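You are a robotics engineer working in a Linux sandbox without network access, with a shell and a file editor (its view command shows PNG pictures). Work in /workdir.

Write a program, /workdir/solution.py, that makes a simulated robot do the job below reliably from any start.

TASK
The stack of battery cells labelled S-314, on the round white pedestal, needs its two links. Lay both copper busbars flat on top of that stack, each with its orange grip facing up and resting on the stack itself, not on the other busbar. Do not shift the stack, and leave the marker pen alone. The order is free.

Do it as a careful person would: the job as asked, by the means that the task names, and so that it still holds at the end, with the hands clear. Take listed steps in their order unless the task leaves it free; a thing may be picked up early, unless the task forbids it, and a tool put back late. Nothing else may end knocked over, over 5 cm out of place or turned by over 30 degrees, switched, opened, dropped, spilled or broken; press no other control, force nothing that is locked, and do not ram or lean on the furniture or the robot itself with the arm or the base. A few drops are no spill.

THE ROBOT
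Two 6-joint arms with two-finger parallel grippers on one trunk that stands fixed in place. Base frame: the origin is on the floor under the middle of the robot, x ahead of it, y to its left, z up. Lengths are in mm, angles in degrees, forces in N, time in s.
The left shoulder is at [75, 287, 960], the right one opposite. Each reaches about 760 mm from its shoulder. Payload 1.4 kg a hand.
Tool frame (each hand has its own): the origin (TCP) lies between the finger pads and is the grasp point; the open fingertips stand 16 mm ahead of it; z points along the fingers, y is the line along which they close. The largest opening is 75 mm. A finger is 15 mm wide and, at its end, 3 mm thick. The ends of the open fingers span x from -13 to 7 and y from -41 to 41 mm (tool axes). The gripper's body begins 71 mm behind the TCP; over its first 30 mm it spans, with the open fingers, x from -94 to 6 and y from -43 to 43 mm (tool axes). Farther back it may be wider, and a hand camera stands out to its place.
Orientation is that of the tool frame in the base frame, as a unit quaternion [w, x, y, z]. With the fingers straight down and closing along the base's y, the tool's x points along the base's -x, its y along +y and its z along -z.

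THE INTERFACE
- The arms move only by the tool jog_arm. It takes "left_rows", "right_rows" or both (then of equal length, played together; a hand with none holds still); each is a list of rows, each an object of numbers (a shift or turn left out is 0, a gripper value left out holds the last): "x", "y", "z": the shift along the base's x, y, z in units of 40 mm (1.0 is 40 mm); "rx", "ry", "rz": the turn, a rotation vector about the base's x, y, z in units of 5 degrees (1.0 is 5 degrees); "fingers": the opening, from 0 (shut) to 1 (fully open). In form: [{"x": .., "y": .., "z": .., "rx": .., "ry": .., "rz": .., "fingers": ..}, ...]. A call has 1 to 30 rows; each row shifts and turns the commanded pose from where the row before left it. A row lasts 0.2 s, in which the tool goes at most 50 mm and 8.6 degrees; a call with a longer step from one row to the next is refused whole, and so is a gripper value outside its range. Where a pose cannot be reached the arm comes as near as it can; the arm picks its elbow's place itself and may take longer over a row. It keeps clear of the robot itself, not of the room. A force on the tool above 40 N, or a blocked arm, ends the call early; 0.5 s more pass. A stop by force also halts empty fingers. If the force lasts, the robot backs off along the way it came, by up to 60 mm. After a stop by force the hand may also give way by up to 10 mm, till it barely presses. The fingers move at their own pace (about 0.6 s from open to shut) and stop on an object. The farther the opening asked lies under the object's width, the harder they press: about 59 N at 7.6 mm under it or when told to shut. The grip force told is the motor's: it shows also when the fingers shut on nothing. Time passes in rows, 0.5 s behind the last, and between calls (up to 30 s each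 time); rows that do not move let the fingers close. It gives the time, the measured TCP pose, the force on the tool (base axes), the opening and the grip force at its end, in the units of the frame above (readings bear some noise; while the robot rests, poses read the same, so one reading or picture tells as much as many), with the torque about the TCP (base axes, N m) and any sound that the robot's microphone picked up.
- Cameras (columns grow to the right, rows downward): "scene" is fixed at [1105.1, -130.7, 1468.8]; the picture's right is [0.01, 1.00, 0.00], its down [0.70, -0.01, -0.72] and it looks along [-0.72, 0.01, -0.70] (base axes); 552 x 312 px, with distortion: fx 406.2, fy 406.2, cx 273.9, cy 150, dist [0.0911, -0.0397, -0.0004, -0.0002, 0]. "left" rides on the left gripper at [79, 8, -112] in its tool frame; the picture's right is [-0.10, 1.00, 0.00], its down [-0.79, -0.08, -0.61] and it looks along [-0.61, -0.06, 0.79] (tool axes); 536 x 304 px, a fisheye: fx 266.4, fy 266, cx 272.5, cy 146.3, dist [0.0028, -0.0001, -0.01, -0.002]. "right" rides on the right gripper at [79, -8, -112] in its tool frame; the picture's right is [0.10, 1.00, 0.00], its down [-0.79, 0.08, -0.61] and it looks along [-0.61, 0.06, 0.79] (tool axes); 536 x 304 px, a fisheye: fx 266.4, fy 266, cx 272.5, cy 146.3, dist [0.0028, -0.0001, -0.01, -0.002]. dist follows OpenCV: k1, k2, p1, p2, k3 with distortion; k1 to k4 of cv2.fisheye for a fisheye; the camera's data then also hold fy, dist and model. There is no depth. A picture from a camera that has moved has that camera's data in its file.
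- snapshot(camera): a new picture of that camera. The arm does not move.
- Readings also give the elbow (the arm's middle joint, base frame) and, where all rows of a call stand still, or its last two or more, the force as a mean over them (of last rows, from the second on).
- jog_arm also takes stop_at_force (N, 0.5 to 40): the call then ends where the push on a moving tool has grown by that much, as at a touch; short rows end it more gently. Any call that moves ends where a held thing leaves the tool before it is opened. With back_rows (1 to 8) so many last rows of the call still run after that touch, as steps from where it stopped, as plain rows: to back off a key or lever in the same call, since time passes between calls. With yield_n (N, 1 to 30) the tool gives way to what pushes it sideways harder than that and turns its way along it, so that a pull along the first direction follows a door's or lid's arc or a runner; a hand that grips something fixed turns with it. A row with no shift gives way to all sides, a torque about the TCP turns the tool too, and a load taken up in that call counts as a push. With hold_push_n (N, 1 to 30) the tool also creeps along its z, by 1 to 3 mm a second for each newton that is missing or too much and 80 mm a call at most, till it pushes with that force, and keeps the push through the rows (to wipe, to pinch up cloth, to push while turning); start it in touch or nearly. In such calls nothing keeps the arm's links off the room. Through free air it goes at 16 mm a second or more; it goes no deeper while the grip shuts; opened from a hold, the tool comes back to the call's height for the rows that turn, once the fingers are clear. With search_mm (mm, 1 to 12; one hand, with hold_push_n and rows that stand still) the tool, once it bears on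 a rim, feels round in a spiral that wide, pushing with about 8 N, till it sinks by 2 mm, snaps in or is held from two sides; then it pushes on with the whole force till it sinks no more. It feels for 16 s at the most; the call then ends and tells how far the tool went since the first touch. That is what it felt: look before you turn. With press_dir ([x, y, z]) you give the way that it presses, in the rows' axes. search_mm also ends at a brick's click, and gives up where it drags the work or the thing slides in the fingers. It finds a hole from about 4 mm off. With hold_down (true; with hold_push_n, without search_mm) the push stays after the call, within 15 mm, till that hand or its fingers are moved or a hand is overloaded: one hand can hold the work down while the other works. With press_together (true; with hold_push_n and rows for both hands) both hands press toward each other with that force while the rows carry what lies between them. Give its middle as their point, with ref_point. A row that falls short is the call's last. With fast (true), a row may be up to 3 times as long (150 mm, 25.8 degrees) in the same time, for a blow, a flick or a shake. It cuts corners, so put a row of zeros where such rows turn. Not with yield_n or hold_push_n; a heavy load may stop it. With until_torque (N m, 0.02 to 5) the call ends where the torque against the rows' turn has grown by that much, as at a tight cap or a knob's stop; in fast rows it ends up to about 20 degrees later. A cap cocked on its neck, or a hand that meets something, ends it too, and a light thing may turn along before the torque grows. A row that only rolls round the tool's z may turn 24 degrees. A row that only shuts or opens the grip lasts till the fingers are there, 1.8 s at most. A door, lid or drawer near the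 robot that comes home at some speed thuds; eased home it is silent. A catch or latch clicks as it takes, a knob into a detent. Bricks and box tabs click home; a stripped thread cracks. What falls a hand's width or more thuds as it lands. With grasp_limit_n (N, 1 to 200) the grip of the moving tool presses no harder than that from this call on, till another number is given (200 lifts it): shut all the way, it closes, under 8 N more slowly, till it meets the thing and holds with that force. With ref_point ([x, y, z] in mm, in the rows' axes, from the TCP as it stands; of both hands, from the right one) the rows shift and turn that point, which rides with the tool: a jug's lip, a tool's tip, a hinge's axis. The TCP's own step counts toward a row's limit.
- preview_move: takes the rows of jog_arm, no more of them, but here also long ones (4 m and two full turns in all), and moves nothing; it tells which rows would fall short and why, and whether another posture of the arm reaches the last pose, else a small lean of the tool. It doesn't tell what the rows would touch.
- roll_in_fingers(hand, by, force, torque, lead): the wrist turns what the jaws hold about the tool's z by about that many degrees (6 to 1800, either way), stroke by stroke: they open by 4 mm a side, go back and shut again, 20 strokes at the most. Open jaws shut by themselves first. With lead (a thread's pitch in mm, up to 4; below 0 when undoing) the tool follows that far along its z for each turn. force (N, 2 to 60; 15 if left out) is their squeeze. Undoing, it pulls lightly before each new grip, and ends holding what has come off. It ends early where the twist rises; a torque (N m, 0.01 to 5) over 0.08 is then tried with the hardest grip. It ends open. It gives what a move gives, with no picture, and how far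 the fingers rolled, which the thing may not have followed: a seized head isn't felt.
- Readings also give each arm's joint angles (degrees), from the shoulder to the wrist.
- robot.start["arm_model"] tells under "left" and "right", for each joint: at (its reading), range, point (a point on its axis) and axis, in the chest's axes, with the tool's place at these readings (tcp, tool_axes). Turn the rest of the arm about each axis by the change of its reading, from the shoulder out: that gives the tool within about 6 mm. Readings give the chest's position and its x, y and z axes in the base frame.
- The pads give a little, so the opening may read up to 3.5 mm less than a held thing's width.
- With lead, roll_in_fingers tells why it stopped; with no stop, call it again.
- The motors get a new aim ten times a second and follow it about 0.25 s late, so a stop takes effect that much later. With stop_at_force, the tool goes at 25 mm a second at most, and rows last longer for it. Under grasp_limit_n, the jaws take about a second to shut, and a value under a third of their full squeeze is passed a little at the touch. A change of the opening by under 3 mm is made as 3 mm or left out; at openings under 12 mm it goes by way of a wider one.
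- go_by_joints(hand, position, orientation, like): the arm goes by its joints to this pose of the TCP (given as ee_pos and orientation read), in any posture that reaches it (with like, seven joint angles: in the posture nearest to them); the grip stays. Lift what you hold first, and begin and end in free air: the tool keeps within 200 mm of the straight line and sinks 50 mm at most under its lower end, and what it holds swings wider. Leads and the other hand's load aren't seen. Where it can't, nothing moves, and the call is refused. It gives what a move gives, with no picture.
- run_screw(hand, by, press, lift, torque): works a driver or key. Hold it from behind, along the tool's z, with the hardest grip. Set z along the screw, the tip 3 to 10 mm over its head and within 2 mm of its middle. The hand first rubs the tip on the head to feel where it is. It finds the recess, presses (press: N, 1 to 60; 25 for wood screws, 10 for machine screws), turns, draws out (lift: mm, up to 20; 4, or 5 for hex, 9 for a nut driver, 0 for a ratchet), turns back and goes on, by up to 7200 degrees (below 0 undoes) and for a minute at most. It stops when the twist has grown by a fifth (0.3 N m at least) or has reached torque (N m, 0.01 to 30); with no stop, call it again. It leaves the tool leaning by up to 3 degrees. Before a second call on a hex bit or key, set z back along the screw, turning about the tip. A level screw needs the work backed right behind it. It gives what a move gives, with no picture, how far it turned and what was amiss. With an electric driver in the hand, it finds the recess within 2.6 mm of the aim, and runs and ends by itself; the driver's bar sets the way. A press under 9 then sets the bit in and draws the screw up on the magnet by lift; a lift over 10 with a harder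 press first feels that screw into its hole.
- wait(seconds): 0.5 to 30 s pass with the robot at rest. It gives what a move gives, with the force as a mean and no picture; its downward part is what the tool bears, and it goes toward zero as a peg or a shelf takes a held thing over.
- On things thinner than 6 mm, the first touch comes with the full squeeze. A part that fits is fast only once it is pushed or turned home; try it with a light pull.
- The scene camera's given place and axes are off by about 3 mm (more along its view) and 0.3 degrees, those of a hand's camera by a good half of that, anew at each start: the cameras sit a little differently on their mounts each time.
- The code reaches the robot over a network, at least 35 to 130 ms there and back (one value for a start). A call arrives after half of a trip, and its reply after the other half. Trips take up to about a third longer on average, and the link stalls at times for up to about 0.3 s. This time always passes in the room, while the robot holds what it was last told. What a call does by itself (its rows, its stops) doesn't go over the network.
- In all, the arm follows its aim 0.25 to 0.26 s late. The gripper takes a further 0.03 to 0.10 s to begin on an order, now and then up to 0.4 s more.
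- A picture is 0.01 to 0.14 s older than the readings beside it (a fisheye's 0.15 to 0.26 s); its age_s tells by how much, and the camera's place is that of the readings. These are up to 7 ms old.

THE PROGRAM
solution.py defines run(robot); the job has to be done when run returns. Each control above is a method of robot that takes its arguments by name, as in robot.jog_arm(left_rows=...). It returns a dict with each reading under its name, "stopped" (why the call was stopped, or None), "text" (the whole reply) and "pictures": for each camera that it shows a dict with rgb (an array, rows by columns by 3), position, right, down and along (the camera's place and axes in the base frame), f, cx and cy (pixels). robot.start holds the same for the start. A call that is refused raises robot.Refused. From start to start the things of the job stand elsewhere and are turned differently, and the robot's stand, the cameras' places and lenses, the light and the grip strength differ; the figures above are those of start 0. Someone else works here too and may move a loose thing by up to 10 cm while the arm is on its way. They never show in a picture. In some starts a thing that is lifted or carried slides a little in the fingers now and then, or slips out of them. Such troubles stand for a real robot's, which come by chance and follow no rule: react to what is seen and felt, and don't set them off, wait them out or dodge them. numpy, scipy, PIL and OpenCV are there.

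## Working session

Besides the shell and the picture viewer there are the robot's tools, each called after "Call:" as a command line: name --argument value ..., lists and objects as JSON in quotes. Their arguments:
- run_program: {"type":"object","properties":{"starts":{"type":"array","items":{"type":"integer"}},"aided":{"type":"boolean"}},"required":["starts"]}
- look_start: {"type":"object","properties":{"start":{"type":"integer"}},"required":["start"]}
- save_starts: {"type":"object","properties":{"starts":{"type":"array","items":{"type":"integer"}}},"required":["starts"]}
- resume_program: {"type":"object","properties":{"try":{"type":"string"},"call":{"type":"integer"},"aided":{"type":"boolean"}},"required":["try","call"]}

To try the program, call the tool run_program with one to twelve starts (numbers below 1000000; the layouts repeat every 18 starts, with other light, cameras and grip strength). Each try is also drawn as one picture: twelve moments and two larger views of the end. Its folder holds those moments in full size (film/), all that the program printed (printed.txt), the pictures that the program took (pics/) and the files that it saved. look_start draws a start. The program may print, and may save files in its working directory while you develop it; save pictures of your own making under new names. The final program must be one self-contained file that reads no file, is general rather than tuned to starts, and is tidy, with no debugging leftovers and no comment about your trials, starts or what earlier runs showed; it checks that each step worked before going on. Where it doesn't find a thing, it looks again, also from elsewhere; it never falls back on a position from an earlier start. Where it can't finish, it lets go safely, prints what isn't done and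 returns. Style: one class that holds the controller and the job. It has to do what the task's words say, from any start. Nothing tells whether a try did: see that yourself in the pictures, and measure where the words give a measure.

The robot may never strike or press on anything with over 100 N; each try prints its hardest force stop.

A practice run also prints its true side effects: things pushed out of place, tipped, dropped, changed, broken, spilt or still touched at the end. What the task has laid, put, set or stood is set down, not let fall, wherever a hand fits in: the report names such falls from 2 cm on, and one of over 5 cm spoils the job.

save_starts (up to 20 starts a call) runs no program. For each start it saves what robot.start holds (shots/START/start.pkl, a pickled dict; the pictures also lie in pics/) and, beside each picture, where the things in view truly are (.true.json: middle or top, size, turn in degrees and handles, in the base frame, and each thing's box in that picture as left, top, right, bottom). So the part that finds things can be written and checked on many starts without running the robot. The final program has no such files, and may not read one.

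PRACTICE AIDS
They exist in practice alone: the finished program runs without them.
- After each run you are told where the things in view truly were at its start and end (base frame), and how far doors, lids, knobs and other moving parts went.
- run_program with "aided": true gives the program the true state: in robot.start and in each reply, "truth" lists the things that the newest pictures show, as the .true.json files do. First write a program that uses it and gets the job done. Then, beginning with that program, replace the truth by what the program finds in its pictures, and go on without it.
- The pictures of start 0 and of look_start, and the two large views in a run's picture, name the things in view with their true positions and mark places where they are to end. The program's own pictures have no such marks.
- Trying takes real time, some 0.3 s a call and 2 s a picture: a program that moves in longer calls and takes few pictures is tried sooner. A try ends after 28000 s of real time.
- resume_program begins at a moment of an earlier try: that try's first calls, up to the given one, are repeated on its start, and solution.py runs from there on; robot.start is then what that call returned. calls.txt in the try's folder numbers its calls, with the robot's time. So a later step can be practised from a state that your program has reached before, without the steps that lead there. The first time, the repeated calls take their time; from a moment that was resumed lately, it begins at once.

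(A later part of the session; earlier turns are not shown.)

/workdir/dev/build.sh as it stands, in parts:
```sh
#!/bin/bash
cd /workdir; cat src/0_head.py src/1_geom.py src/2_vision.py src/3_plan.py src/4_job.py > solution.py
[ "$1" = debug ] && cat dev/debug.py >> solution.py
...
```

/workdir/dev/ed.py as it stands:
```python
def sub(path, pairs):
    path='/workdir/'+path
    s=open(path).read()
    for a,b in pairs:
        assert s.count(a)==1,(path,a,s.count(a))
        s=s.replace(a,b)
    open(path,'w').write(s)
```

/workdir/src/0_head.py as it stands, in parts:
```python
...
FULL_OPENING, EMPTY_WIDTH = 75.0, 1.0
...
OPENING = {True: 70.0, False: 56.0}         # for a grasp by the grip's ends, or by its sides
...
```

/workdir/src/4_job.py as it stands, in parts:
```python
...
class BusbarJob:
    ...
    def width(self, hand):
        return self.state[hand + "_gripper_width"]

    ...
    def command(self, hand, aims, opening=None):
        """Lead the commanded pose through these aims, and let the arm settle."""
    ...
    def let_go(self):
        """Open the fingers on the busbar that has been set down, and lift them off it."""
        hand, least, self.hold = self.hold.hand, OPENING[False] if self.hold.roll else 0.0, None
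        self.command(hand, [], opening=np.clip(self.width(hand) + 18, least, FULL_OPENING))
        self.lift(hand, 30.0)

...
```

Call:
resume_program --try "046_start5049" --call 128 --aided true

```text
start 5049: the program ran to its end; ended at 337 s after 103 calls; force stops 0; side effects: none; picture: runs/049_start5049/film.png
truly, at the start (base frame, mm): copper busbar middle [569.0, 57.0, 777.0], turned 53.0 degrees; cell stack middle [713.0, -107.0, 818.0], turned 65.0 degrees; copper busbar middle [549.0, 156.0, 777.0], turned -78.0 degrees
truly, at the end (base frame, mm): copper busbar middle [716.0, -88.0, 868.0], turned 148.0 degrees; cell stack middle [713.0, -107.0, 818.0], turned 65.0 degrees; copper busbar middle [701.0, -126.0, 868.0], turned -32.0 degrees
Both busbars lie on the stack.
```

```bash
cd /workdir && for d in 047 048 049; do echo == $d; grep -E "survey|choose|hover|let_go|push|Setb|check_hold" runs/${d}_*/log.txt | cut -c1-230; done
```

```text
== 047
148 survey stack [630.1 -96.5] y-180 [566.7  51.  770. ] y140 r-90 m0.12 s1.14 | [438.1 103.5 770. ] y34 r90 m0.14 s1.11 [568 52 782 y-40 t90] [439 104 782 y-145 t90]
148 choose_grasp right ends=False cost 14 head 34 tilt 45 layer right [568 52 782 y-40 t90] [439 104 782 y-145 t90]
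166 check_hold [18.3 -2.8 26.1] rot[-63.7   5.3 -59.7] w13.3 [568 52 782 y-40 t90] [438 100 814 y-147 t91]
171 check_hold [20.9 -1.8 24.8] rot[-62.8   2.3 -60.8] w13.3 [568 52 782 y-40 t90] [465 15 822 y-86 t65]
171 hover [480.  36. 770.] y96 tilt 40 cost 23 err [-2.9 -6.3 -4.1] [568 52 782 y-40 t90] [465 15 822 y-86 t65]
184 let_go  [568 52 782 y-40 t90] [464 24 777 y-89 t0]
191 survey stack [630.1 -96.5] y-180 [462.9  23.6 770. ] y90 r0 m0.10 s1.06 | [566.7  51.  770. ] y140 r-90 m0.12 s1.14 [568 52 782 y-40 t90] [464 24 777 y-89 t0]
191 choose_grasp right ends=True cost 4 head 360 tilt 45 layer right [568 52 782 y-40 t90] [464 24 777 y-89 t0]
208 check_hold [11.4 -2.  20.9] rot[-0.4 -7.2  0.5] w42.8 [568 52 782 y-40 t90] [461 21 809 y-89 t1]
214 check_hold [11.4 -2.4 22.2] rot[ 1.6 -2.9  0.3] w42.8 [568 52 782 y-40 t90] [642 -94 900 y-87 t23]
214 hover [650.  -94.8 861. ] y-85 tilt 66 cost 3 err [-0.3  0.  -5.5] [568 52 782 y-40 t90] [642 -94 900 y-87 t23]
232 let_go  [568 52 782 y-40 t90] [654 -93 868 y-88 t0]
238 survey stack [630.  -96.6] y-180 [653.4 -92.5 863.5] y91 r0 m0.07 s1.14 mg11 way[  7.5 -21.1 -32.5] laid=True | [566.7  51.  770. ] y140 r-90 m0.12 s1.14 [568 52 782 y-40 t90] [654 -93 868 y-88 t0]
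238 choose_grasp left ends=False cost 15 head 320 tilt 45 layer right [568 52 782 y-40 t90] [654 -93 868 y-88 t0]
268 check_hold [ 4.5 -1.4 29.8] rot[-62.    1.1 -66.5] w13.3 [567 56 813 y-39 t91] [654 -93 868 y-88 t0]
271 check_hold [ 5.4 -2.3 30. ] rot[-61.6   0.7 -66.3] w13.3 [521 63 820 y-38 t61] [654 -93 868 y-88 t0]
271 hover [520.  56. 770.] y324 tilt 40 cost 9 err [-2.   1.6 -5.2] [521 63 820 y-38 t61] [654 -93 868 y-88 t0]
286 let_go  [535 69 777 y-33 t0] [654 -93 868 y-88 t0]
292 survey stack [630.  -96.6] y-180 [653.5 -92.6 863.5] y91 r0 m0.07 s1.14 mg11 way[  7.5 -21.  -32.4] laid=True | [533.9  68.1 770. ] y147 r0 m0.09 s1.13 [535 69 777 y-33 t0] [654 -93 868 y-88 t0]
292 choose_grasp right ends=True cost 1 head 417 tilt 45 layer right [535 69 777 y-33 t0] [654 -93 868 y-88 t0]
309 check_hold [15.5 -0.3 24.5] rot[-4.3 -0.3 -0.1] w42.8 [536 65 810 y-34 t1] [654 -93 868 y-88 t0]
314 check_hold [15.  -0.9 24.9] rot[-0.4 -1.5  2.5] w42.8 [609 -98 913 y-91 t23] [654 -93 868 y-88 t0]
314 hover [610.1 -98.4 861. ] y-85 tilt 66 cost 2 err [ 1.2 -0.5 -3.4] [609 -98 913 y-91 t23] [654 -93 868 y-88 t0]
338 let_go  [610 -97 868 y-84 t0] [654 -93 868 y-88 t0]
344 survey stack [629.8 -96.7] y180 [653.2 -92.5 863.5] y91 r0 m0.06 s1.14 mg11 way[  7.5 -21.1 -32.5] laid=True | [609.4 -96.5 863.5] y95 r0 m0.06 s1.09 mg14 way[  7.9 -24.2 -32.8] laid=True [610 -97 868 y-84 t0] [654 -93 868 y-8
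== 048
228 survey stack [690.  -26.1] y27 [714.8 -15.5 863.5] y114 r0 m0.06 s1.15 mg13 way[  3.  -17.6 -28. ] laid=True | [552.1  11.3 770. ] y87 r0 m0.28 s0.56 [556 7 782 y86 t90] [715 -16 868 y114 t0]
228 choose_grasp right ends=True cost 4 head 357 tilt 45 layer right [556 7 782 y86 t90] [715 -16 868 y114 t0]
Setback: the busbar lies another way up than it seemed from afar.
244 survey stack [689.9 -26.2] y27 [552.1  11.3 770. ] y-93 r90 m0.28 s0.56 | [714.7 -15.4 863.5] y114 r0 m0.06 s1.15 mg13 way[  3.  -17.5 -28. ] laid=True [556 7 782 y86 t90] [715 -16 868 y114 t0]
244 choose_grasp right ends=False cost 47 head 87 tilt 45 layer right [556 7 782 y86 t90] [715 -16 868 y114 t0]
262 check_hold [ 3.5  3.6 45.8] rot[-65.   -5.2 -60.8] w12.9 [552 6 815 y83 t89] [715 -16 868 y114 t0]
270 check_hold [ 2.1  2.8 47.5] rot[-65.4  -7.3 -60.5] w12.9 [537 -119 816 y-25 t65] [715 -16 868 y114 t0]
270 hover [ 540. -104.  770.] y336 tilt 40 cost 16 err [-1.  -4.8 -4.5] [537 -119 816 y-25 t65] [715 -16 868 y114 t0]
283 let_go  [546 -109 782 y-26 t90] [715 -16 868 y114 t0]
288 survey stack [690. -26.] y27 [714.7 -15.5 863.5] y114 r0 m0.06 s1.15 mg13 way[  3.2 -17.7 -28.1] laid=True | [ 543.7 -108.   770. ] y155 r90 m0.12 s1.10 [546 -109 782 y-26 t90] [715 -16 868 y114 t0]
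288 choose_grasp left ends=False cost 15 head 335 tilt 45 layer right [546 -109 782 y-26 t90] [715 -16 868 y114 t0]
307 check_hold [ 3.8 -1.2 25.1] rot[-70.1   3.3 -56.8] w13.2 [545 -105 813 y-26 t89] [715 -16 868 y114 t0]
310 check_hold [ 2.1 -0.7 27.8] rot[-70.9   1.9 -56.7] w13.2 [558 -83 829 y-59 t62] [715 -16 868 y114 t0]
310 hover [560. -84. 770.] y300 tilt 40 cost 7 err [-0.4 -2.1 -4.4] [558 -83 829 y-59 t62] [715 -16 868 y114 t0]
326 let_go  [566 -77 782 y-57 t90] [715 -16 868 y114 t0]
333 survey stack [690.  -26.1] y27 [714.8 -15.4 863.5] y114 r0 m0.06 s1.15 mg13 way[  3.1 -17.6 -28.1] laid=True | [563.8 -76.1 770. ] y124 r90 m0.11 s1.09 [566 -77 782 y-57 t90] [715 -16 868 y114 t0]
333 choose_grasp left ends=False cost 23 head 304 tilt 45 layer right [566 -77 782 y-57 t90] [715 -16 868 y114 t0]
352 check_hold [ 6.7 -2.3 31.4] rot[-69.6   4.6 -59.7] w13.2 [559 -76 810 y-55 t90] [715 -16 868 y114 t0]
356 check_hold [11.1 -0.7 33.5] rot[-73.    7.8 -56.4] w12.9 [539 -54 834 y-44 t59] [715 -16 868 y114 t0]
356 hover [540. -64. 770.] y312 tilt 40 cost 7 err [ 1.1  3.  -7.1] [539 -54 834 y-44 t59] [715 -16 868 y114 t0]
371 let_go  [545 -58 782 y-34 t90] [715 -16 868 y114 t0]
378 survey stack [690.  -26.1] y27 [714.7 -15.4 863.5] y114 r0 m0.06 s1.15 mg13 way[  3.2 -17.6 -28.1] laid=True | [542.1 -57.4 770. ] y146 r90 m0.10 s1.07 [545 -58 782 y-34 t90] [715 -16 868 y114 t0]
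378 choose_grasp left ends=False cost 14 head 326 tilt 45 layer right [545 -58 782 y-34 t90] [715 -16 868 y114 t0]
416 check_hold [ 8.6 -1.1 18.5] rot[-69.8   0.5 -50.5] w13.2 [542 -55 811 y-36 t92] [715 -16 868 y114 t0]
419 check_hold [ 8.4  0.  18.7] rot[-70.3   0.6 -50.9] w13.2 [557 -73 828 y-54 t64] [715 -16 868 y114 t0]
419 hover [540. -64. 770.] y300 tilt 40 cost 6 err [ 1.1  0.5 -0.1] [557 -73 828 y-54 t64] [715 -16 868 y114 t0]
433 let_go  [560 -69 782 y-55 t90] [715 -16 868 y114 t0]
439 survey stack [690.  -26.1] y27 [714.8 -15.5 863.5] y114 r0 m0.06 s1.15 mg13 way[  3.1 -17.6 -28.1] laid=True | [557.9 -68.4 770. ] y125 r90 m0.11 s1.08 [560 -69 782 y-55 t90] [715 -16 868 y114 t0]
439 choose_grasp left ends=False cost 19 head 305 tilt 45 layer right [560 -69 782 y-55 t90] [715 -16 868 y114 t0]
460 check_hold [ 8.9 -2.4 30.3] rot[-69.7   5.1 -59.6] w13.2 [556 -70 815 y-53 t90] [715 -16 868 y114 t0]
462 check_hold [ 9.7 -0.9 28.8] rot[-70.8   5.7 -59.6] w13.2 [535 -53 836 y-46 t59] [715 -16 868 y114 t0]
462 hover [540. -64. 770.] y312 tilt 40 cost 7 err [-3.8  3.3 -2.8] [535 -53 836 y-46 t59] [715 -16 868 y114 t0]
478 let_go  [548 -53 782 y-47 t90] [715 -16 868 y114 t0]
484 survey stack [690.  -26.1] y27 [714.8 -15.4 863.5] y114 r0 m0.06 s1.15 mg13 way[  3.1 -17.6 -28. ] laid=True | [546.2 -52.5 770. ] y134 r90 m0.12 s1.07 [548 -53 782 y-47 t90] [715 -16 868 y114 t0]
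484 choose_grasp left ends=False cost 14 head 314 tilt 45 layer right [548 -53 782 y-47 t90] [715 -16 868 y114 t0]
515 check_hold [15.4 -1.5 18. ] rot[-70.5   4.7 -55.5] w13.2 [549 -51 813 y-46 t90] [715 -16 868 y114 t0]
518 check_hold [15.1 -0.1 19.7] rot[-71.7   5.  -56.2] w13.2 [543 -61 829 y-57 t61] [715 -16 868 y114 t0]
518 hover [540. -64. 770.] y300 tilt 40 cost 7 err [-0.   1.  -4.8] [543 -61 829 y-57 t61] [715 -16 868 y114 t0]
532 let_go  [539 -67 777 y-59 t0] [715 -16 868 y114 t0]
539 survey stack [690. -26.] y27 [714.8 -15.4 863.5] y114 r0 m0.06 s1.15 mg13 way[  3.1 -17.6 -28.1] laid=True | [536.4 -66.1 770. ] y121 r0 m0.08 s1.07 [539 -67 777 y-59 t0] [715 -16 868 y114 t0]
539 choose_grasp right ends=True cost 0 head 391 tilt 45 layer right [539 -67 777 y-59 t0] [715 -16 868 y114 t0]
562 check_hold [12.9  2.6 20.1] rot[-2.  -0.8  2. ] w42.9 [540 -69 810 y-61 t1] [715 -16 868 y114 t0]
566 check_hold [12.7  2.8 20.1] rot[-0.8 -2.1  2.6] w42.9 [671 -36 908 y-66 t23] [715 -16 868 y114 t0]
566 hover [674.4 -34.  861. ] y-63 tilt 66 cost 0 err [-1.1 -0.6  0.3] [671 -36 908 y-66 t23] [715 -16 868 y114 t0]
576 let_go  [676 -37 868 y-64 t0] [715 -16 868 y114 t0]
582 survey stack [689.9 -26. ] y27 [714.8 -15.5 863.5] y114 r0 m0.06 s1.15 mg13 way[  3.1 -17.6 -28. ] laid=True | [674.5 -37.  863.5] y116 r0 m0.06 s1.10 mg12 way[ 12.5 -25.8 -37.5] laid=True [676 -37 868 y-64 t0] [715 -16 868 y1
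== 049
204 survey stack [ 711.5 -108. ] y65 [714.8 -87.3 863.5] y147 r0 m0.07 s1.18 mg8 way[  5.8 -24.3 -30.6] laid=True | [625.7  -3.3 770. ] y108 r90 m0.09 s1.09 [716 -88 868 y148 t0] [627 -3 782 y-72 t90]
204 choose_grasp left ends=False cost 55 head 288 tilt 49 layer right [716 -88 868 y148 t0] [627 -3 782 y-72 t90]
223 check_hold [12.5 -1.9 32. ] rot[-66.9   8.2 -61.4] w12.8 [716 -88 868 y148 t0] [623 -4 814 y-71 t90]
228 check_hold [13.9 -1.1 32.4] rot[-67.7   9.9 -61.1] w12.8 [716 -88 868 y148 t0] [566 -4 826 y-43 t59]
228 hover [576.  -8. 770.] y312 tilt 40 cost 8 err [-2.7  1.7 -5.7] [716 -88 868 y148 t0] [566 -4 826 y-43 t59]
240 let_go  [716 -88 868 y148 t0] [572 0 782 y-42 t90]
247 survey stack [ 711.5 -108. ] y65 [714.8 -87.3 863.5] y147 r0 m0.07 s1.18 mg8 way[  6.  -24.3 -30.8] laid=True | [569.7   0.1 770. ] y138 r90 m0.08 s1.05 [716 -88 868 y148 t0] [572 0 782 y-42 t90]
247 choose_grasp left ends=False cost 14 head 318 tilt 45 layer right [716 -88 868 y148 t0] [572 0 782 y-42 t90]
274 check_hold [13.4 -1.1 18.9] rot[-65.    4.6 -58.4] w13.2 [716 -88 868 y148 t0] [570 1 813 y-42 t91]
277 check_hold [11.5  0.4 23.5] rot[-65.7   4.9 -60.5] w13.2 [716 -88 868 y148 t0] [582 -16 820 y-43 t61]
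277 hover [576.  -8. 770.] y312 tilt 40 cost 8 err [ 4.3 -3.3 -3.4] [716 -88 868 y148 t0] [582 -16 820 y-43 t61]
289 let_go  [716 -88 868 y148 t0] [569 -20 777 y-48 t0]
295 survey stack [ 711.5 -108. ] y65 [714.9 -87.2 863.5] y147 r0 m0.07 s1.18 mg8 way[  5.8 -24.2 -30.5] laid=True | [566.6 -20.1 770. ] y132 r0 m0.08 s1.05 [716 -88 868 y148 t0] [569 -20 777 y-48 t0]
295 choose_grasp right ends=True cost 0 head 402 tilt 45 layer right [716 -88 868 y148 t0] [569 -20 777 y-48 t0]
313 check_hold [13.9 -1.1 19.9] rot[-2.4 -3.   0.1] w42.8 [716 -88 868 y148 t0] [566 -18 808 y-47 t1]
318 check_hold [14.2 -1.  18.1] rot[-1.6 -5.2  0.8] w42.8 [716 -88 868 y148 t0] [694 -129 905 y-33 t29]
318 hover [ 701.5 -125.3  861. ] y-30 tilt 70 cost 7 err [-3.7 -2.1 -6.2] [716 -88 868 y148 t0] [694 -129 905 y-33 t29]
330 let_go  [716 -88 868 y148 t0] [701 -126 868 y-32 t0]
336 survey stack [ 711.5 -108.2] y65 [ 700.2 -124.6  863.5] y148 r0 m0.05 s1.10 mg11 way[  7.2 -24.9 -32. ] laid=True | [714.6 -87.7 863.5] y147 r0 m0.05 s1.04 mg8 way[  6.2 -24.5 -31. ] laid=True [716 -88 868 y148 t0] [701 -126 8
```

```bash
cd /workdir && for d in 047 048 049; do grep -B1 -A0 "let_go" runs/${d}_*/cmd.txt | grep -v "^--" | sed -E 's/ q \[.*F / F /' | cut -c1-230 ; done | head -60
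```

```text
181 touch_down/set_down/set_aside/step right p [466.3  36.3 806.8] lead [4.1 3.3 4.4] F [0.1, 0.7, 0.3] [568 52 782 y-40 t90] [473 21 788 y-87 t62]
183 let_go/set_aside/step/work right p [466.6  36.7 807.2] lead [3.8 2.9 4. ] F [-0.2, 0.1, -0.1] [568 52 782 y-40 t90] [464 24 777 y-89 t0]
184 move/lift/let_go/set_aside right p [469.9  38.1 840.6] lead [ 3.4  3.7 11. ] F [0.3, 0.8, -3.3] [568 52 782 y-40 t90] [464 24 777 y-89 t0]
230 touch_down/set_down/lay/step right p [648.3 -93.2 894.3] lead [3.2 2.6 4.9] F [0.7, 0.6, -1.2] [568 52 782 y-40 t90] [651 -93 875 y-86 t26]
231 let_go/lay/step/work right p [648.  -92.7 894.5] lead [3.5 2.1 4.7] F [1.1, 0.1, 0.4] [568 52 782 y-40 t90] [654 -93 868 y-88 t0]
232 move/lift/let_go/lay right p [650.7 -92.1 928.7] lead [ 2.7  1.7 14.3] F [-0.4, -0.4, -1.2] [568 52 782 y-40 t90] [654 -93 868 y-88 t0]
283 touch_down/set_down/set_aside/step left p [520.4  73.9 800.2] lead [ 2.8 -0.   2.8] F [-5.8, 0.6, 0.2] [529 61 785 y-37 t61] [654 -93 868 y-88 t0]
285 let_go/set_aside/step/work left p [520.4  73.8 800.8] lead [2.8 0.1 2.2] F [-1.6, -0.4, 0.1] [535 69 777 y-33 t0] [654 -93 868 y-88 t0]
286 move/lift/let_go/set_aside left p [521.9  73.3 833.4] lead [ 4.1 -1.1 10.5] F [-1.0, -0.6, -1.9] [535 69 777 y-33 t0] [654 -93 868 y-88 t0]
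336 touch_down/set_down/lay/step right p [603.6 -96.1 895. ] lead [4.4 1.2 6.9] F [-4.0, -1.3, -0.3] [609 -97 873 y-84 t25] [654 -93 868 y-88 t0]
337 let_go/lay/step/work right p [603.8 -96.6 895.3] lead [4.2 1.7 6.6] F [-0.7, -0.6, -1.0] [610 -97 868 y-84 t0] [654 -93 868 y-88 t0]
338 move/lift/let_go/lay right p [605.7 -95.6 931.1] lead [ 3.3  1.4 11.2] F [-1.1, -1.0, -1.9] [610 -97 868 y-84 t0] [654 -93 868 y-88 t0]
280 touch_down/set_down/set_aside/step right p [ 512.6 -108.1  813.7] lead [3.5 3.2 0.7] F [-2.8, -0.3, -0.5] [543 -114 786 y-25 t66] [715 -16 868 y114 t0]
281 let_go/set_aside/step/work right p [ 512.9 -107.8  814. ] lead [3.2 2.9 0.4] F [-1.7, -1.0, -0.7] [546 -109 782 y-26 t90] [715 -16 868 y114 t0]
283 move/lift/let_go/set_aside right p [ 514.7 -107.2  846.8] lead [5.  2.5 6.4] F [0.5, -0.8, -2.7] [546 -109 782 y-26 t90] [715 -16 868 y114 t0]
323 touch_down/set_down/set_aside/step left p [546.9 -76.7 808.2] lead [ 5.4 -4.6  4.7] F [-4.1, 4.2, 0.4] [562 -83 790 y-58 t62] [715 -16 868 y114 t0]
324 let_go/set_aside/step/work left p [548.2 -77.7 809.4] lead [ 4.1 -3.6  3.5] F [-3.3, 2.5, 0.7] [566 -77 782 y-57 t90] [715 -16 868 y114 t0]
326 move/lift/let_go/set_aside left p [550.3 -79.5 842.3] lead [ 4.7 -4.2 16.1] F [-1.1, 0.2, -3.2] [566 -77 782 y-57 t90] [715 -16 868 y114 t0]
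369 touch_down/set_down/set_aside/step left p [524.8 -67.1 816.1] lead [ 4.7 -5.6  5.1] F [-3.2, 3.2, -0.5] [541 -62 793 y-45 t60] [715 -16 868 y114 t0]
370 let_go/set_aside/step/work left p [525.2 -68.4 817.8] lead [ 4.3 -4.3  3.4] F [-3.5, 4.0, 0.1] [545 -58 782 y-34 t90] [715 -16 868 y114 t0]
371 move/lift/let_go/set_aside left p [527.7 -70.3 851.5] lead [ 4.2 -4.8 14.3] F [-0.3, 1.0, -2.5] [545 -58 782 y-34 t90] [715 -16 868 y114 t0]
430 touch_down/set_down/set_aside/step left p [527.9 -63.4 810.4] lead [ 4.5 -4.1  4.7] F [0.8, 1.1, -0.1] [552 -75 788 y-55 t65] [715 -16 868 y114 t0]
431 let_go/set_aside/step/work left p [527.9 -63.5 810.4] lead [ 4.5 -4.   4.7] F [1.8, -1.4, -0.9] [560 -69 782 y-55 t90] [715 -16 868 y114 t0]
433 move/lift/let_go/set_aside left p [527.6 -64.1 843.2] lead [ 6.7 -5.1 14.2] F [0.8, 0.3, -2.0] [560 -69 782 y-55 t90] [715 -16 868 y114 t0]
475 touch_down/set_down/set_aside/step left p [526.3 -66.9 809.6] lead [ 5.4 -5.2  4.8] F [1.6, -1.6, 0.8] [540 -62 790 y-47 t59] [715 -16 868 y114 t0]
476 let_go/set_aside/step/work left p [526.4 -66.9 809.6] lead [ 5.3 -5.2  4.8] F [0.9, -0.6, 0.8] [548 -53 782 y-47 t90] [715 -16 868 y114 t0]
478 move/lift/let_go/set_aside left p [527.9 -68.2 844.1] lead [ 5.8 -5.9 13.5] F [0.3, 0.0, -1.8] [548 -53 782 y-47 t90] [715 -16 868 y114 t0]
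529 touch_down/set_down/set_aside/step left p [532.5 -70.  811. ] lead [ 5.6 -4.4  5.6] F [0.4, 0.3, -0.5] [545 -64 790 y-58 t61] [715 -16 868 y114 t0]
531 let_go/set_aside/step/work left p [532.9 -69.5 811.1] lead [ 5.2 -4.9  5.5] F [-0.2, 0.7, -0.8] [539 -67 777 y-59 t0] [715 -16 868 y114 t0]
532 move/lift/let_go/set_aside left p [534.6 -71.1 844.9] lead [ 5.4 -4.9 14.8] F [-2.4, 3.2, -4.7] [539 -67 777 y-59 t0] [715 -16 868 y114 t0]
573 touch_down/set_down/lay/step right p [671.6 -37.2 893. ] lead [4.1 0.6 3. ] F [2.1, 0.5, -1.4] [674 -38 872 y-64 t24] [715 -16 868 y114 t0]
574 let_go/lay/step/work right p [671.5 -37.3 892.6] lead [4.2 0.7 3.4] F [4.5, 1.9, -0.4] [676 -37 868 y-64 t0] [715 -16 868 y114 t0]
576 move/lift/let_go/lay right p [671.9 -38.5 930.3] lead [4.5 3.3 9.4] F [0.4, -0.3, -1.5] [676 -37 868 y-64 t0] [715 -16 868 y114 t0]
237 touch_down/set_down/set_aside/step left p [554.9 -13.1 813.5] lead [ 1.7 -1.5  2.2] F [-2.7, 3.0, 0.0] [716 -88 868 y148 t0] [567 -8 791 y-43 t59]
239 let_go/set_aside/step/work left p [555.1 -12.4 813.5] lead [ 1.5 -2.2  2.2] F [0.4, -0.3, -0.1] [716 -88 868 y148 t0] [572 0 782 y-42 t90]
240 move/lift/let_go/set_aside left p [556.  -13.4 845.5] lead [ 3.1 -2.3 11.8] F [-0.2, 0.4, -1.6] [716 -88 868 y148 t0] [572 0 782 y-42 t90]
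286 touch_down/set_down/set_aside/step left p [560.7 -13.4 806.7] lead [ 0.9 -1.   2.7] F [-1.2, 1.2, -0.5] [716 -88 868 y148 t0] [575 -15 787 y-45 t61]
287 let_go/set_aside/step/work left p [560.6 -13.3 806.6] lead [ 1.  -1.1  2.8] F [-1.9, 1.5, -0.2] [716 -88 868 y148 t0] [569 -20 777 y-48 t0]
289 move/lift/let_go/set_aside left p [562.5 -14.3 839.3] lead [ 1.5 -1.7 12.1] F [-1.1, -0.2, -2.2] [716 -88 868 y148 t0] [569 -20 777 y-48 t0]
327 touch_down/set_down/lay/step right p [ 702.8 -129.7  885.9] lead [ 3.7 -0.2  6.7] F [-2.8, 0.4, -0.8] [716 -88 868 y148 t0] [700 -128 873 y-31 t30]
328 let_go/lay/step/work right p [ 702.8 -129.4  886.1] lead [ 3.7 -0.5  6.5] F [-0.8, 0.2, -0.8] [716 -88 868 y148 t0] [701 -126 868 y-32 t0]
330 move/lift/let_go/lay right p [ 703.1 -128.9  922.8] lead [ 3.9 -0.1 14.8] F [-0.4, 0.4, -1.7] [716 -88 868 y148 t0] [701 -126 868 y-32 t0]
```

```bash
cd /workdir && python3 - <<'E'
exec(open('dev/ed.py').read())
sub('src/4_job.py',[
('''        hand, least, self.hold = self.hold.hand, OPENING[False] if self.hold.roll else 0.0, None
        self.command(hand, [], opening=np.clip(self.width(hand) + 18, least, FULL_OPENING))
''','''        hand, tipped, self.hold = self.hold.hand, self.hold.roll != 0, None
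        for wider in (5.0, 32.0) if tipped else (18.0,):        # a tipped one first settles between the fingers
            self.command(hand, [], opening=min(self.width(hand) + wider, FULL_OPENING))
''')])
E
dev/build.sh debug
```

```text
1454 solution.py
```

Call:
resume_program --try "046_start5064" --call 126 --aided true

```text
start 5064: the program ran to its end; ended at 485 s after 140 calls; force stops 0; side effects: none; picture: runs/050_start5064/film.png
truly, at the start (base frame, mm): copper busbar middle [472.0, -37.0, 777.0], turned -2.0 degrees; cell stack middle [692.0, -27.0, 818.0], turned 27.0 degrees; copper busbar middle [537.0, 59.0, 777.0], turned 85.0 degrees
truly, at the end (base frame, mm): copper busbar middle [681.0, -30.0, 868.0], turned 112.0 degrees; cell stack middle [698.0, -22.0, 818.0], turned 23.0 degrees; copper busbar middle [722.0, -13.0, 868.0], turned 110.0 degrees
Setback: the busbar lies another way up than it seemed from afar.
Setback: the fingers did not get round the grip.
Setback: the busbar lies another way up than it seemed from afar.
Setback: the fingers did not get round the grip.
Setback: stopped in row 20 (left hand): the held thing left the tool; the commanded pose i
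Both busbars lie on the stack.
```

Call:
resume_program --try "046_start5049" --call 128 --aided true

```text
start 5049: the program ran to its end; ended at 413 s after 134 calls; force stops 0; side effects: none; picture: runs/051_start5049/film.png
truly, at the start (base frame, mm): copper busbar middle [569.0, 57.0, 777.0], turned 53.0 degrees; cell stack middle [713.0, -107.0, 818.0], turned 65.0 degrees; copper busbar middle [549.0, 156.0, 777.0], turned -78.0 degrees
truly, at the end (base frame, mm): copper busbar middle [716.0, -88.0, 868.0], turned 148.0 degrees; cell stack middle [713.0, -107.0, 818.0], turned 65.0 degrees; copper busbar middle [701.0, -125.0, 868.0], turned -32.0 degrees
Setback: stopped in row 5 (left hand): the held thing left the tool; the commanded pose is
Setback: stopped in row 5 (left hand): the held thing left the tool; the commanded pose is
Setback: the busbar lies another way up than it seemed from afar.
Setback: stopped in row 5 (left hand): the held thing left the tool; the commanded pose is
Setback: the busbar lies another way up than it seemed from afar.
Both busbars lie on the stack.
```

```bash
cd /workdir && for d in 050 051; do grep -B1 -A0 "let_go/set_aside/step" runs/${d}_*/cmd.txt | grep -v "^--" | sed -E 's/ q \[.*F / F /' | cut -c1-230 ; done | head -60
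```

```text
352 touch_down/set_down/set_aside/step left p [525.9  65.4 843.6] lead [-0.3  0.1 -3.1] F [0.6, -0.4, -0.8] [716 -88 868 y148 t0] [525 47 818 y-104 t67]
353 let_go/set_aside/step/work left p [525.8  65.2 843.4] lead [-0.2  0.3 -2.9] F [-5.9, -0.4, 1.7] [716 -88 868 y148 t0] [522 65 777 y-96 t0]
354 let_go/set_aside/step/work left p [525.6  64.5 843.7] lead [-0.   1.  -3.2] F [1.5, 0.2, 0.3] [716 -88 868 y148 t0] [522 65 777 y-96 t0]
```

```bash
cd /workdir && for d in 050 051; do echo == $d; grep -E "survey|choose|hover|let_go|push|Setb|check_hold|sight" runs/${d}_*/log.txt | cut -c1-200 | sed -E 's/mg.*laid=//' | head -70; done
```

```text
== 050
228 survey stack [690.  -26.1] y27 [714.7 -15.5 863.5] y114 r0 m0.06 s1.15 True | [552.   11.2 770. ] y87 r0 m0.28 s0.56 [556 7 782 y86 t90] [715 -16 868 y114 t0]
228 choose_grasp right ends=True cost 52 head 357 tilt 45 layer right [556 7 782 y86 t90] [715 -16 868 y114 t0]
236 sight d[8.7 3.3 0.7] E[ 0.  -8.5  2.3] miss[-52.7  -1.9  51.9] r90 m0.16 str420 [556 7 782 y86 t90] [715 -16 868 y114 t0]
Setback: the busbar lies another way up than it seemed from afar.
245 survey stack [690.  -26.1] y27 [714.7 -15.5 863.5] y114 r0 m0.06 s1.15 True | [552.   11.2 770. ] y-93 r90 m0.28 s0.56 [556 7 782 y86 t90] [715 -16 868 y114 t0]
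245 choose_grasp right ends=None cost 69 head 32 tilt 45 layer right [556 7 782 y86 t90] [715 -16 868 y114 t0]
253 sight d[13.3  9.3 -0.3] E[-0.8 -2.6  3.3] miss[-67.4   0.2  48.1] r90 m0.11 str370 [556 7 782 y86 t90] [715 -16 868 y114 t0]
263 push [-38.   36.8   5.   -4.1  34.9   5.   23.9  33.4  27. ] [564 4 782 y61 t90] [715 -16 868 y114 t0]
283 survey stack [690.  -26.1] y27 [714.8 -15.4 863.5] y114 r0 m0.06 s1.15 True | [564.6   5.8 770. ] y59 r-90 m0.18 s1.01 [564 4 782 y61 t90] [715 -16 868 y114 t0]
283 choose_grasp right ends=False cost 90 head 59 tilt 45 layer right [564 4 782 y61 t90] [715 -16 868 y114 t0]
289 sight d[0.1 5.1 3.2] E[-1.8  1.3  2.9] miss[-57.4  -2.1  41. ] r-90 m0.02 str408 [564 4 782 y61 t90] [715 -16 868 y114 t0]
291 sight d[-0.9  6.   2.8] E[-0.4  0.9  3.3] miss[-13.6  -2.3  24.2] r-90 m0.03 str443 [564 4 782 y61 t90] [715 -16 868 y114 t0]
295 sight d[0.6 7.1 1.8] E[-0.4  0.8  4. ] miss[-15.2  -0.6  19.7] r-90 m0.03 str452 [564 4 782 y61 t90] [715 -16 868 y114 t0]
296 sight d[0.6 9.6 1.9] E[-0.5 -0.9  4. ] miss[-16.7  -1.1  20.1] r-90 m0.04 str453 [564 4 782 y61 t90] [715 -16 868 y114 t0]
300 sight d[2.2 9.1 1.2] E[-0.5 -0.9  3.5] miss[-5.6 -0.3 21.9] r-90 m0.04 str455 [564 4 782 y61 t90] [720 -14 868 y112 t0]
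301 sight d[ 1.5 12.3  1.8] E[ 0.4 -1.7  4.2] miss[-6.5 -2.8 18.4] r-90 m0.04 str449 [564 4 782 y61 t90] [720 -14 868 y112 t0]
305 sight d[ 1.7 10.3  1.2] E[ 0.4 -1.7  3.8] miss[-0.8 -0.7 21.3] r-90 m0.04 str456 [564 4 782 y61 t90] [722 -13 868 y110 t0]
Setback: the fingers did not get round the grip.
312 survey stack [696.7 -21. ] y24 [721.6 -12.1 863.5] y111 r0 m0.07 s1.16 True | [558.9   5.9 770. ] y59 r0 m0.16 s0.49 [564 4 782 y61 t90] [722 -13 868 y110 t0]
312 choose_grasp left ends=True cost 63 head 329 tilt 45 layer right [564 4 782 y61 t90] [722 -13 868 y110 t0]
318 sight d[  4.1 -12.4  10.8] E[-3.5  6.8 -1.1] miss[-69.8   4.6  23.2] r90 m0.21 str366 [564 4 782 y61 t90] [722 -13 868 y110 t0]
Setback: the busbar lies another way up than it seemed from afar.
326 survey stack [696.7 -21. ] y24 [721.6 -12.1 863.5] y111 r0 m0.07 s1.16 True | [558.9   5.9 770. ] y-121 r90 m0.16 s0.49 [564 4 782 y61 t90] [722 -13 868 y110 t0]
326 choose_grasp left ends=None cost 87 head -31 tilt 45 layer right [564 4 782 y61 t90] [722 -13 868 y110 t0]
333 sight d[  3.8 -12.9  10.8] E[-3.3  6.8 -0.4] miss[-67.5   6.   23.3] r90 m0.20 str369 [564 4 782 y61 t90] [722 -13 868 y110 t0]
343 push [-26.7  33.3   5.   -6.1  21.1   5.   18.    6.8  27. ] [570 1 777 y74 t0] [722 -13 868 y110 t0]
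363 survey stack [696.7 -21. ] y23 [721.6 -12.1 863.5] y111 r0 m0.07 s1.16 True | [570.3   1.4 770. ] y72 r0 m0.13 s1.01 [570 1 777 y74 t0] [722 -13 868 y110 t0]
363 choose_grasp right ends=True cost 59 head 342 tilt 45 layer right [570 1 777 y74 t0] [722 -13 868 y110 t0]
370 sight d[2.9 4.7 1. ] E[-0.9  5.   2.3] miss[-53.2  -4.4  40.9] r0 m0.07 str468 [570 1 777 y74 t0] [722 -13 868 y110 t0]
374 sight d[3.  2.3 0.9] E[-0.7  4.8  2.8] miss[-8.8 -3.3 24.6] r0 m0.06 str497 [570 1 777 y74 t0] [722 -13 868 y110 t0]
379 sight d[3.  2.6 1.5] E[-0.7  4.8  3.1] miss[ 7.3 -2.7  5.5] r0 m0.14 str497 [570 1 777 y74 t0] [722 -13 868 y110 t0]
381 sight d[2.3 5.3 2.1] E[-0.7  4.6  3.4] miss[-15.6  -2.4  22.6] r0 m0.06 str491 [570 1 777 y74 t0] [722 -13 868 y110 t0]
385 sight d[3.8 2.8 1.2] E[-0.7  4.6  2.8] miss[1.4 2.1 9.6] r0 m0.10 str498 [571 1 777 y74 t0] [722 -13 868 y110 t0]
387 sight d[3.  6.  2.1] E[-0.5  4.5  3.1] miss[-14.7  -1.3  22. ] r0 m0.06 str491 [571 1 777 y74 t0] [722 -13 868 y110 t0]
392 sight d[6.1 3.9 1.4] E[-0.5  4.5  3.2] miss[-2.1  1.9  7.7] r0 m0.10 str496 [572 2 777 y74 t0] [722 -13 868 y110 t0]
Setback: the fingers did not get round the grip.
414 survey stack [696.7 -21. ] y23 [721.6 -12.1 863.5] y111 r0 m0.07 s1.16 True | [572.9   2.3 770. ] y72 r0 m0.13 s1.01 [572 2 777 y74 t0] [722 -13 868 y110 t0]
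414 choose_grasp left ends=True cost 63 head 342 tilt 45 layer right [572 2 777 y74 t0] [722 -13 868 y110 t0]
420 sight d[  4.4 -13.2   9. ] E[-5.5  3.5  1.6] miss[-61.7  10.3  32.5] r0 m0.06 str388 [572 2 777 y74 t0] [722 -13 868 y110 t0]
424 sight d[  2.4 -12.    7.9] E[-5.1  3.7  3.1] miss[-11.7   0.6  23.7] r0 m0.04 str445 [572 2 777 y74 t0] [722 -13 868 y110 t0]
429 sight d[  1.3 -12.3   8.4] E[-5.1  3.8  1.9] miss[-0.1  1.4  1.6] r0 m0.10 str451 [573 1 777 y73 t0] [722 -13 868 y110 t0]
432 check_hold [ 7.8 -0.3 20. ] rot[-3.  -3.7  4.8] w42.9 [571 2 807 y73 t1] [722 -13 868 y110 t0]
Setback: stopped in row 20 (left hand): the held thing left the tool; the commanded pose is now the measured one.
443 survey stack [696.8 -21. ] y23 [721.6 -12.1 863.5] y111 r0 m0.07 s1.16 True | [502.  112.5 770. ] y91 r0 m0.08 s1.04 [504 112 777 y91 t0] [722 -13 868 y110 t0]
443 choose_grasp right ends=True cost 7 head 361 tilt 45 layer right [504 112 777 y91 t0] [722 -13 868 y110 t0]
451 sight d[3.8 7.4 4.1] E[-0.1  1.6  1.6] miss[-56.8  -5.1  35.3] r0 m0.07 str455 [504 112 777 y91 t0] [722 -13 868 y110 t0]
454 sight d[4.4 5.2 3.7] E[-0.1  0.8  1.7] miss[-12.5  -1.   22.3] r0 m0.10 str483 [504 112 777 y91 t0] [722 -13 868 y110 t0]
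459 sight d[5.5 6.8 4.4] E[-0.1  0.8  2.2] miss[2.4 1.9 4.5] r0 m0.13 str485 [506 113 777 y92 t0] [722 -13 868 y110 t0]
462 check_hold [12.9  1.  20.2] rot[-1.7  4.6 -2.7] w42.9 [504 115 808 y93 t0] [722 -13 868 y110 t0]
468 check_hold [12.5  1.1 20.3] rot[ 0.4  3.3 -1.3] w42.9 [677 -31 907 y111 t23] [722 -13 868 y110 t0]
468 hover [680.7 -27.9 861. ] y-67 tilt 70 cost 0 err [-0.7 -2.4 -3. ] [677 -31 907 y111 t23] [722 -13 868 y110 t0]
478 let_go  [681 -30 868 y112 t0] [722 -13 868 y110 t0]
485 survey stack [696.7 -21. ] y23 [721.5 -12.1 863.5] y111 r0 m0.07 s1.16 True [681 -3
== 051
204 survey stack [ 711.5 -108.1] y65 [714.8 -87.4 863.5] y147 r0 m0.07 s1.18 True | [625.7  -3.3 770. ] y108 r90 m0.09 s1.09 [716 -88 868 y148 t0] [627 -3 782 y-72 t90]
204 choose_grasp left ends=False cost 55 head 288 tilt 49 layer right [716 -88 868 y148 t0] [627 -3 782 y-72 t90]
211 sight d[ 4.1 -5.7  3.7] E[ 1.5  1.  -0.8] miss[-57.4  -3.1  34.8] r-90 m0.02 str480 [716 -88 868 y148 t0] [627 -3 782 y-72 t90]
214 sight d[  6.9 -14.3   2.5] E[ 2.4 -1.4  0.1] miss[-20.6   0.8  24.8] r-90 m0.02 str504 [716 -88 868 y148 t0] [627 -3 782 y-72 t90]
218 sight d[  6.7 -17.1   3.8] E[ 2.5 -1.4  0.7] miss[-6.1 -0.5  1.6] r-90 m0.02 str499 [716 -88 868 y148 t0] [627 -3 782 y-72 t90]
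Setback: stopped in row 5 (left hand): the held thing left the tool; the commanded pose is now the measured one.
230 survey stack [ 711.5 -108. ] y65 [714.8 -87.4 863.5] y147 r0 m0.07 s1.18 True | [622.4   0.5 770. ] y103 r90 m0.10 s1.09 [716 -88 868 y148 t0] [624 1 782 y-77 t90]
230 choose_grasp left ends=False cost 61 head 295 tilt 49 layer right [716 -88 868 y148 t0] [624 1 782 y-77 t90]
236 sight d[  8.5 -14.3   1.4] E[ 2.7 -0.5 -0.8] miss[-65.2  -3.1  40.2] r-90 m0.03 str454 [716 -88 868 y148 t0] [624 1 782 y-77 t90]
239 sight d[  8.3 -14.    2.6] E[ 3.3 -1.7 -0.9] miss[-12.2  -2.1  20.4] r-90 m0.02 str479 [716 -88 868 y148 t0] [624 1 782 y-77 t90]
245 sight d[  9.3 -15.7   5.7] E[ 3.3 -1.6 -0.4] miss[2.  2.5 3.3] r-90 m0.04 str483 [716 -88 868 y148 t0] [624 1 782 y-77 t90]
Setback: stopped in row 5 (left hand): the held thing left the tool; the commanded pose is now the measured one.
257 survey stack [ 711.5 -108. ] y65 [714.8 -87.3 863.5] y147 r0 m0.07 s1.18 True | [639.6  -9.8 770. ] y98 r0 m0.13 s1.11 [716 -88 868 y148 t0] [643 -4 777 y-81 t180]
257 choose_grasp right ends=True cost 15 head 368 tilt 49 layer right [716 -88 868 y148 t0] [643 -4 777 y-81 t180]
264 sight d[15.1  4.6 -5.6] E[-1.2  3.6  1.7] miss[-67.9  -0.2  44.6] r180 m0.06 str439 [716 -88 868 y148 t0] [643 -4 777 y-81 t180]
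Setback: the busbar lies another way up than it seemed from afar.
272 survey stack [ 711.5 -108. ] y65 [714.9 -87.4 863.5] y147 r0 m0.07 s1.18 True | [639.6  -9.8 770. ] y-82 r180 m0.13 s1.11 [716 -88 868 y148 t0] [643 -4 777 y-81 t18
272 choose_grasp left ends=False cost 94 head -70 tilt 49 layer right [716 -88 868 y148 t0] [643 -4 777 y-81 t180]
280 sight d[  8.3 -12.3  -0.2] E[-0.2  0.1 -0.1] miss[-65.  -5.  39.] r180 m0.02 str477 [716 -88 868 y148 t0] [643 -4 777 y-81 t180]
282 sight d[  7.4 -10.6   1.3] E[ 0.9 -0.3 -0.7] miss[-11.1   0.4  17.7] r180 m0.01 str504 [716 -88 868 y148 t0] [643 -4 777 y-81 t180]
288 sight d[  8.4 -11.3   3.1] E[ 0.9 -0.3  0.2] miss[-1.8  3.   1.7] r180 m0.03 str505 [716 -88 868 y148 t0] [643 -4 777 y-81 t180]
Setback: stopped in row 5 (left hand): the held thing left the tool; the commanded pose is now the measured one.
300 survey stack [ 711.5 -108. ] y65 [714.8 -87.4 863.5] y147 r0 m0.07 s1.18 True | [637.8  -6.9 770. ] y109 r0 m0.14 s1.11 [716 -88 868 y148 t0] [641 -2 777 y-71 t180]
300 choose_grasp right ends=True cost 13 head 379 tilt 45 layer right [716 -88 868 y148 t0] [641 -2 777 y-71 t180]
307 sight d[14.4  7.4 -6.3] E[-1.1  3.7  1.6] miss[-68.5   1.6  41.6] r180 m0.06 str442 [716 -88 868 y148 t0] [641 -2 777 y-71 t180]
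Setback: the busbar lies another way up than it seemed from afar.
315 survey stack [ 711.5 -108. ] y65 [714.8 -87.4 863.5] y147 r0 m0.07 s1.18 True | [637.8  -6.9 770. ] y-71 r180 m0.14 s1.11 [716 -88 868 y148 t0] [641 -2 777 y-71 t18
315 choose_grasp left ends=False cost 63 head -71 tilt 49 layer right [716 -88 868 y148 t0] [641 -2 777 y-71 t180]
323 sight d[ 8.1 -9.8  0.1] E[ 1.2  0.1 -1.1] miss[-60.6  -4.8  44.6] r180 m0.02 str479 [716 -88 868 y148 t0] [641 -2 777 y-71 t180]
326 sight d[  7.4 -12.    1.1] E[ 2.1 -0.4 -1.4] miss[-14.3  -0.6  18.9] r180 m0.01 str504 [716 -88 868 y148 t0] [641 -2 777 y-71 t180]
330 sight d[  7.6 -10.7   2.3] E[ 2.1 -0.4 -1.1] miss[-1.1  1.4  4.7] r180 m0.02 str506 [716 -88 868 y148 t0] [641 -2 777 y-71 t180]
333 check_hold [-14.4  -2.2  43.6] rot[-64.9   4.5 -61.6] w24.0 [716 -88 868 y148 t0] [641 -2 812 y-72 t180]
344 check_hold [-7.  -1.2 43.6] rot[-67.6  10.9 -57.2] w24.0 [716 -88 868 y148 t0] [519 45 852 y-101 t67]
344 hover [516.  32. 770.] y84 tilt -63 cost 40 err [-0.5 -2.1  5.9] [716 -88 868 y148 t0] [519 45 852 y-101 t67]
356 let_go  [716 -88 868 y148 t0] [522 65 777 y-96 t0]
362 survey stack [ 711.5 -108. ] y65 [714.8 -87.4 863.5] y147 r0 m0.07 s1.18 True | [519.4  65.9 770. ] y83 r0 m0.08 s1.07 [716 -88 868 y148 t0] [522 65 777 y-96 t0]
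362 choose_grasp right ends=True cost 6 head 353 tilt 45 layer right [716 -88 868 y148 t0] [522 65 777 y-96 t0]
369 sight d[ 9.5 -2.6 -1. ] E[-1.4  3.5  2.5] miss[-63.6   4.2  37.3] r0 m0.04 str450 [716 -88 868 y148 t0] [522 65 777 y-96 t0]
372 sight d[ 9.  -3.  -1.3] E[-1.3  3.5  2.4] miss[-10.5  -2.5  24. ] r0 m0.04 str479 [716 -88 868 y148 t0] [522 65 777 y-96 t0]
376 sight d[ 9.3 -1.9 -0.3] E[-1.3  3.5  3.1] miss[0.6 0.9 5. ] r0 m0.05 str484 [716 -88 868 y148 t0] [523 66 777 y-96 t0]
380 check_hold [11.8 -1.8 21.4] rot[-1.1 -0.2  0.5] w42.8 [716 -88 868 y148 t0] [521 63 810 y-96 t1]
386 check_hold [12.5 -1.2 18.7] rot[-1.8 -2.  -0. ] w42.8 [716 -88 868 y148 t0] [695 -134 907 y-32 t28]
386 hover [ 701.5 -125.3  861. ] y-30 tilt 70 cost 7 err [-3.  -2.4 -7.6] [716 -88 868 y148 t0] [695 -134 907 y-32 t28]
407 let_go  [716 -88 868 y148 t0] [701 -125 868 y-32 t0]
413 survey stack [ 711.5 -108.2] y65 [ 700.1 -124.4  863.5] y148 r0 m0.05 s1.10 True [71
```

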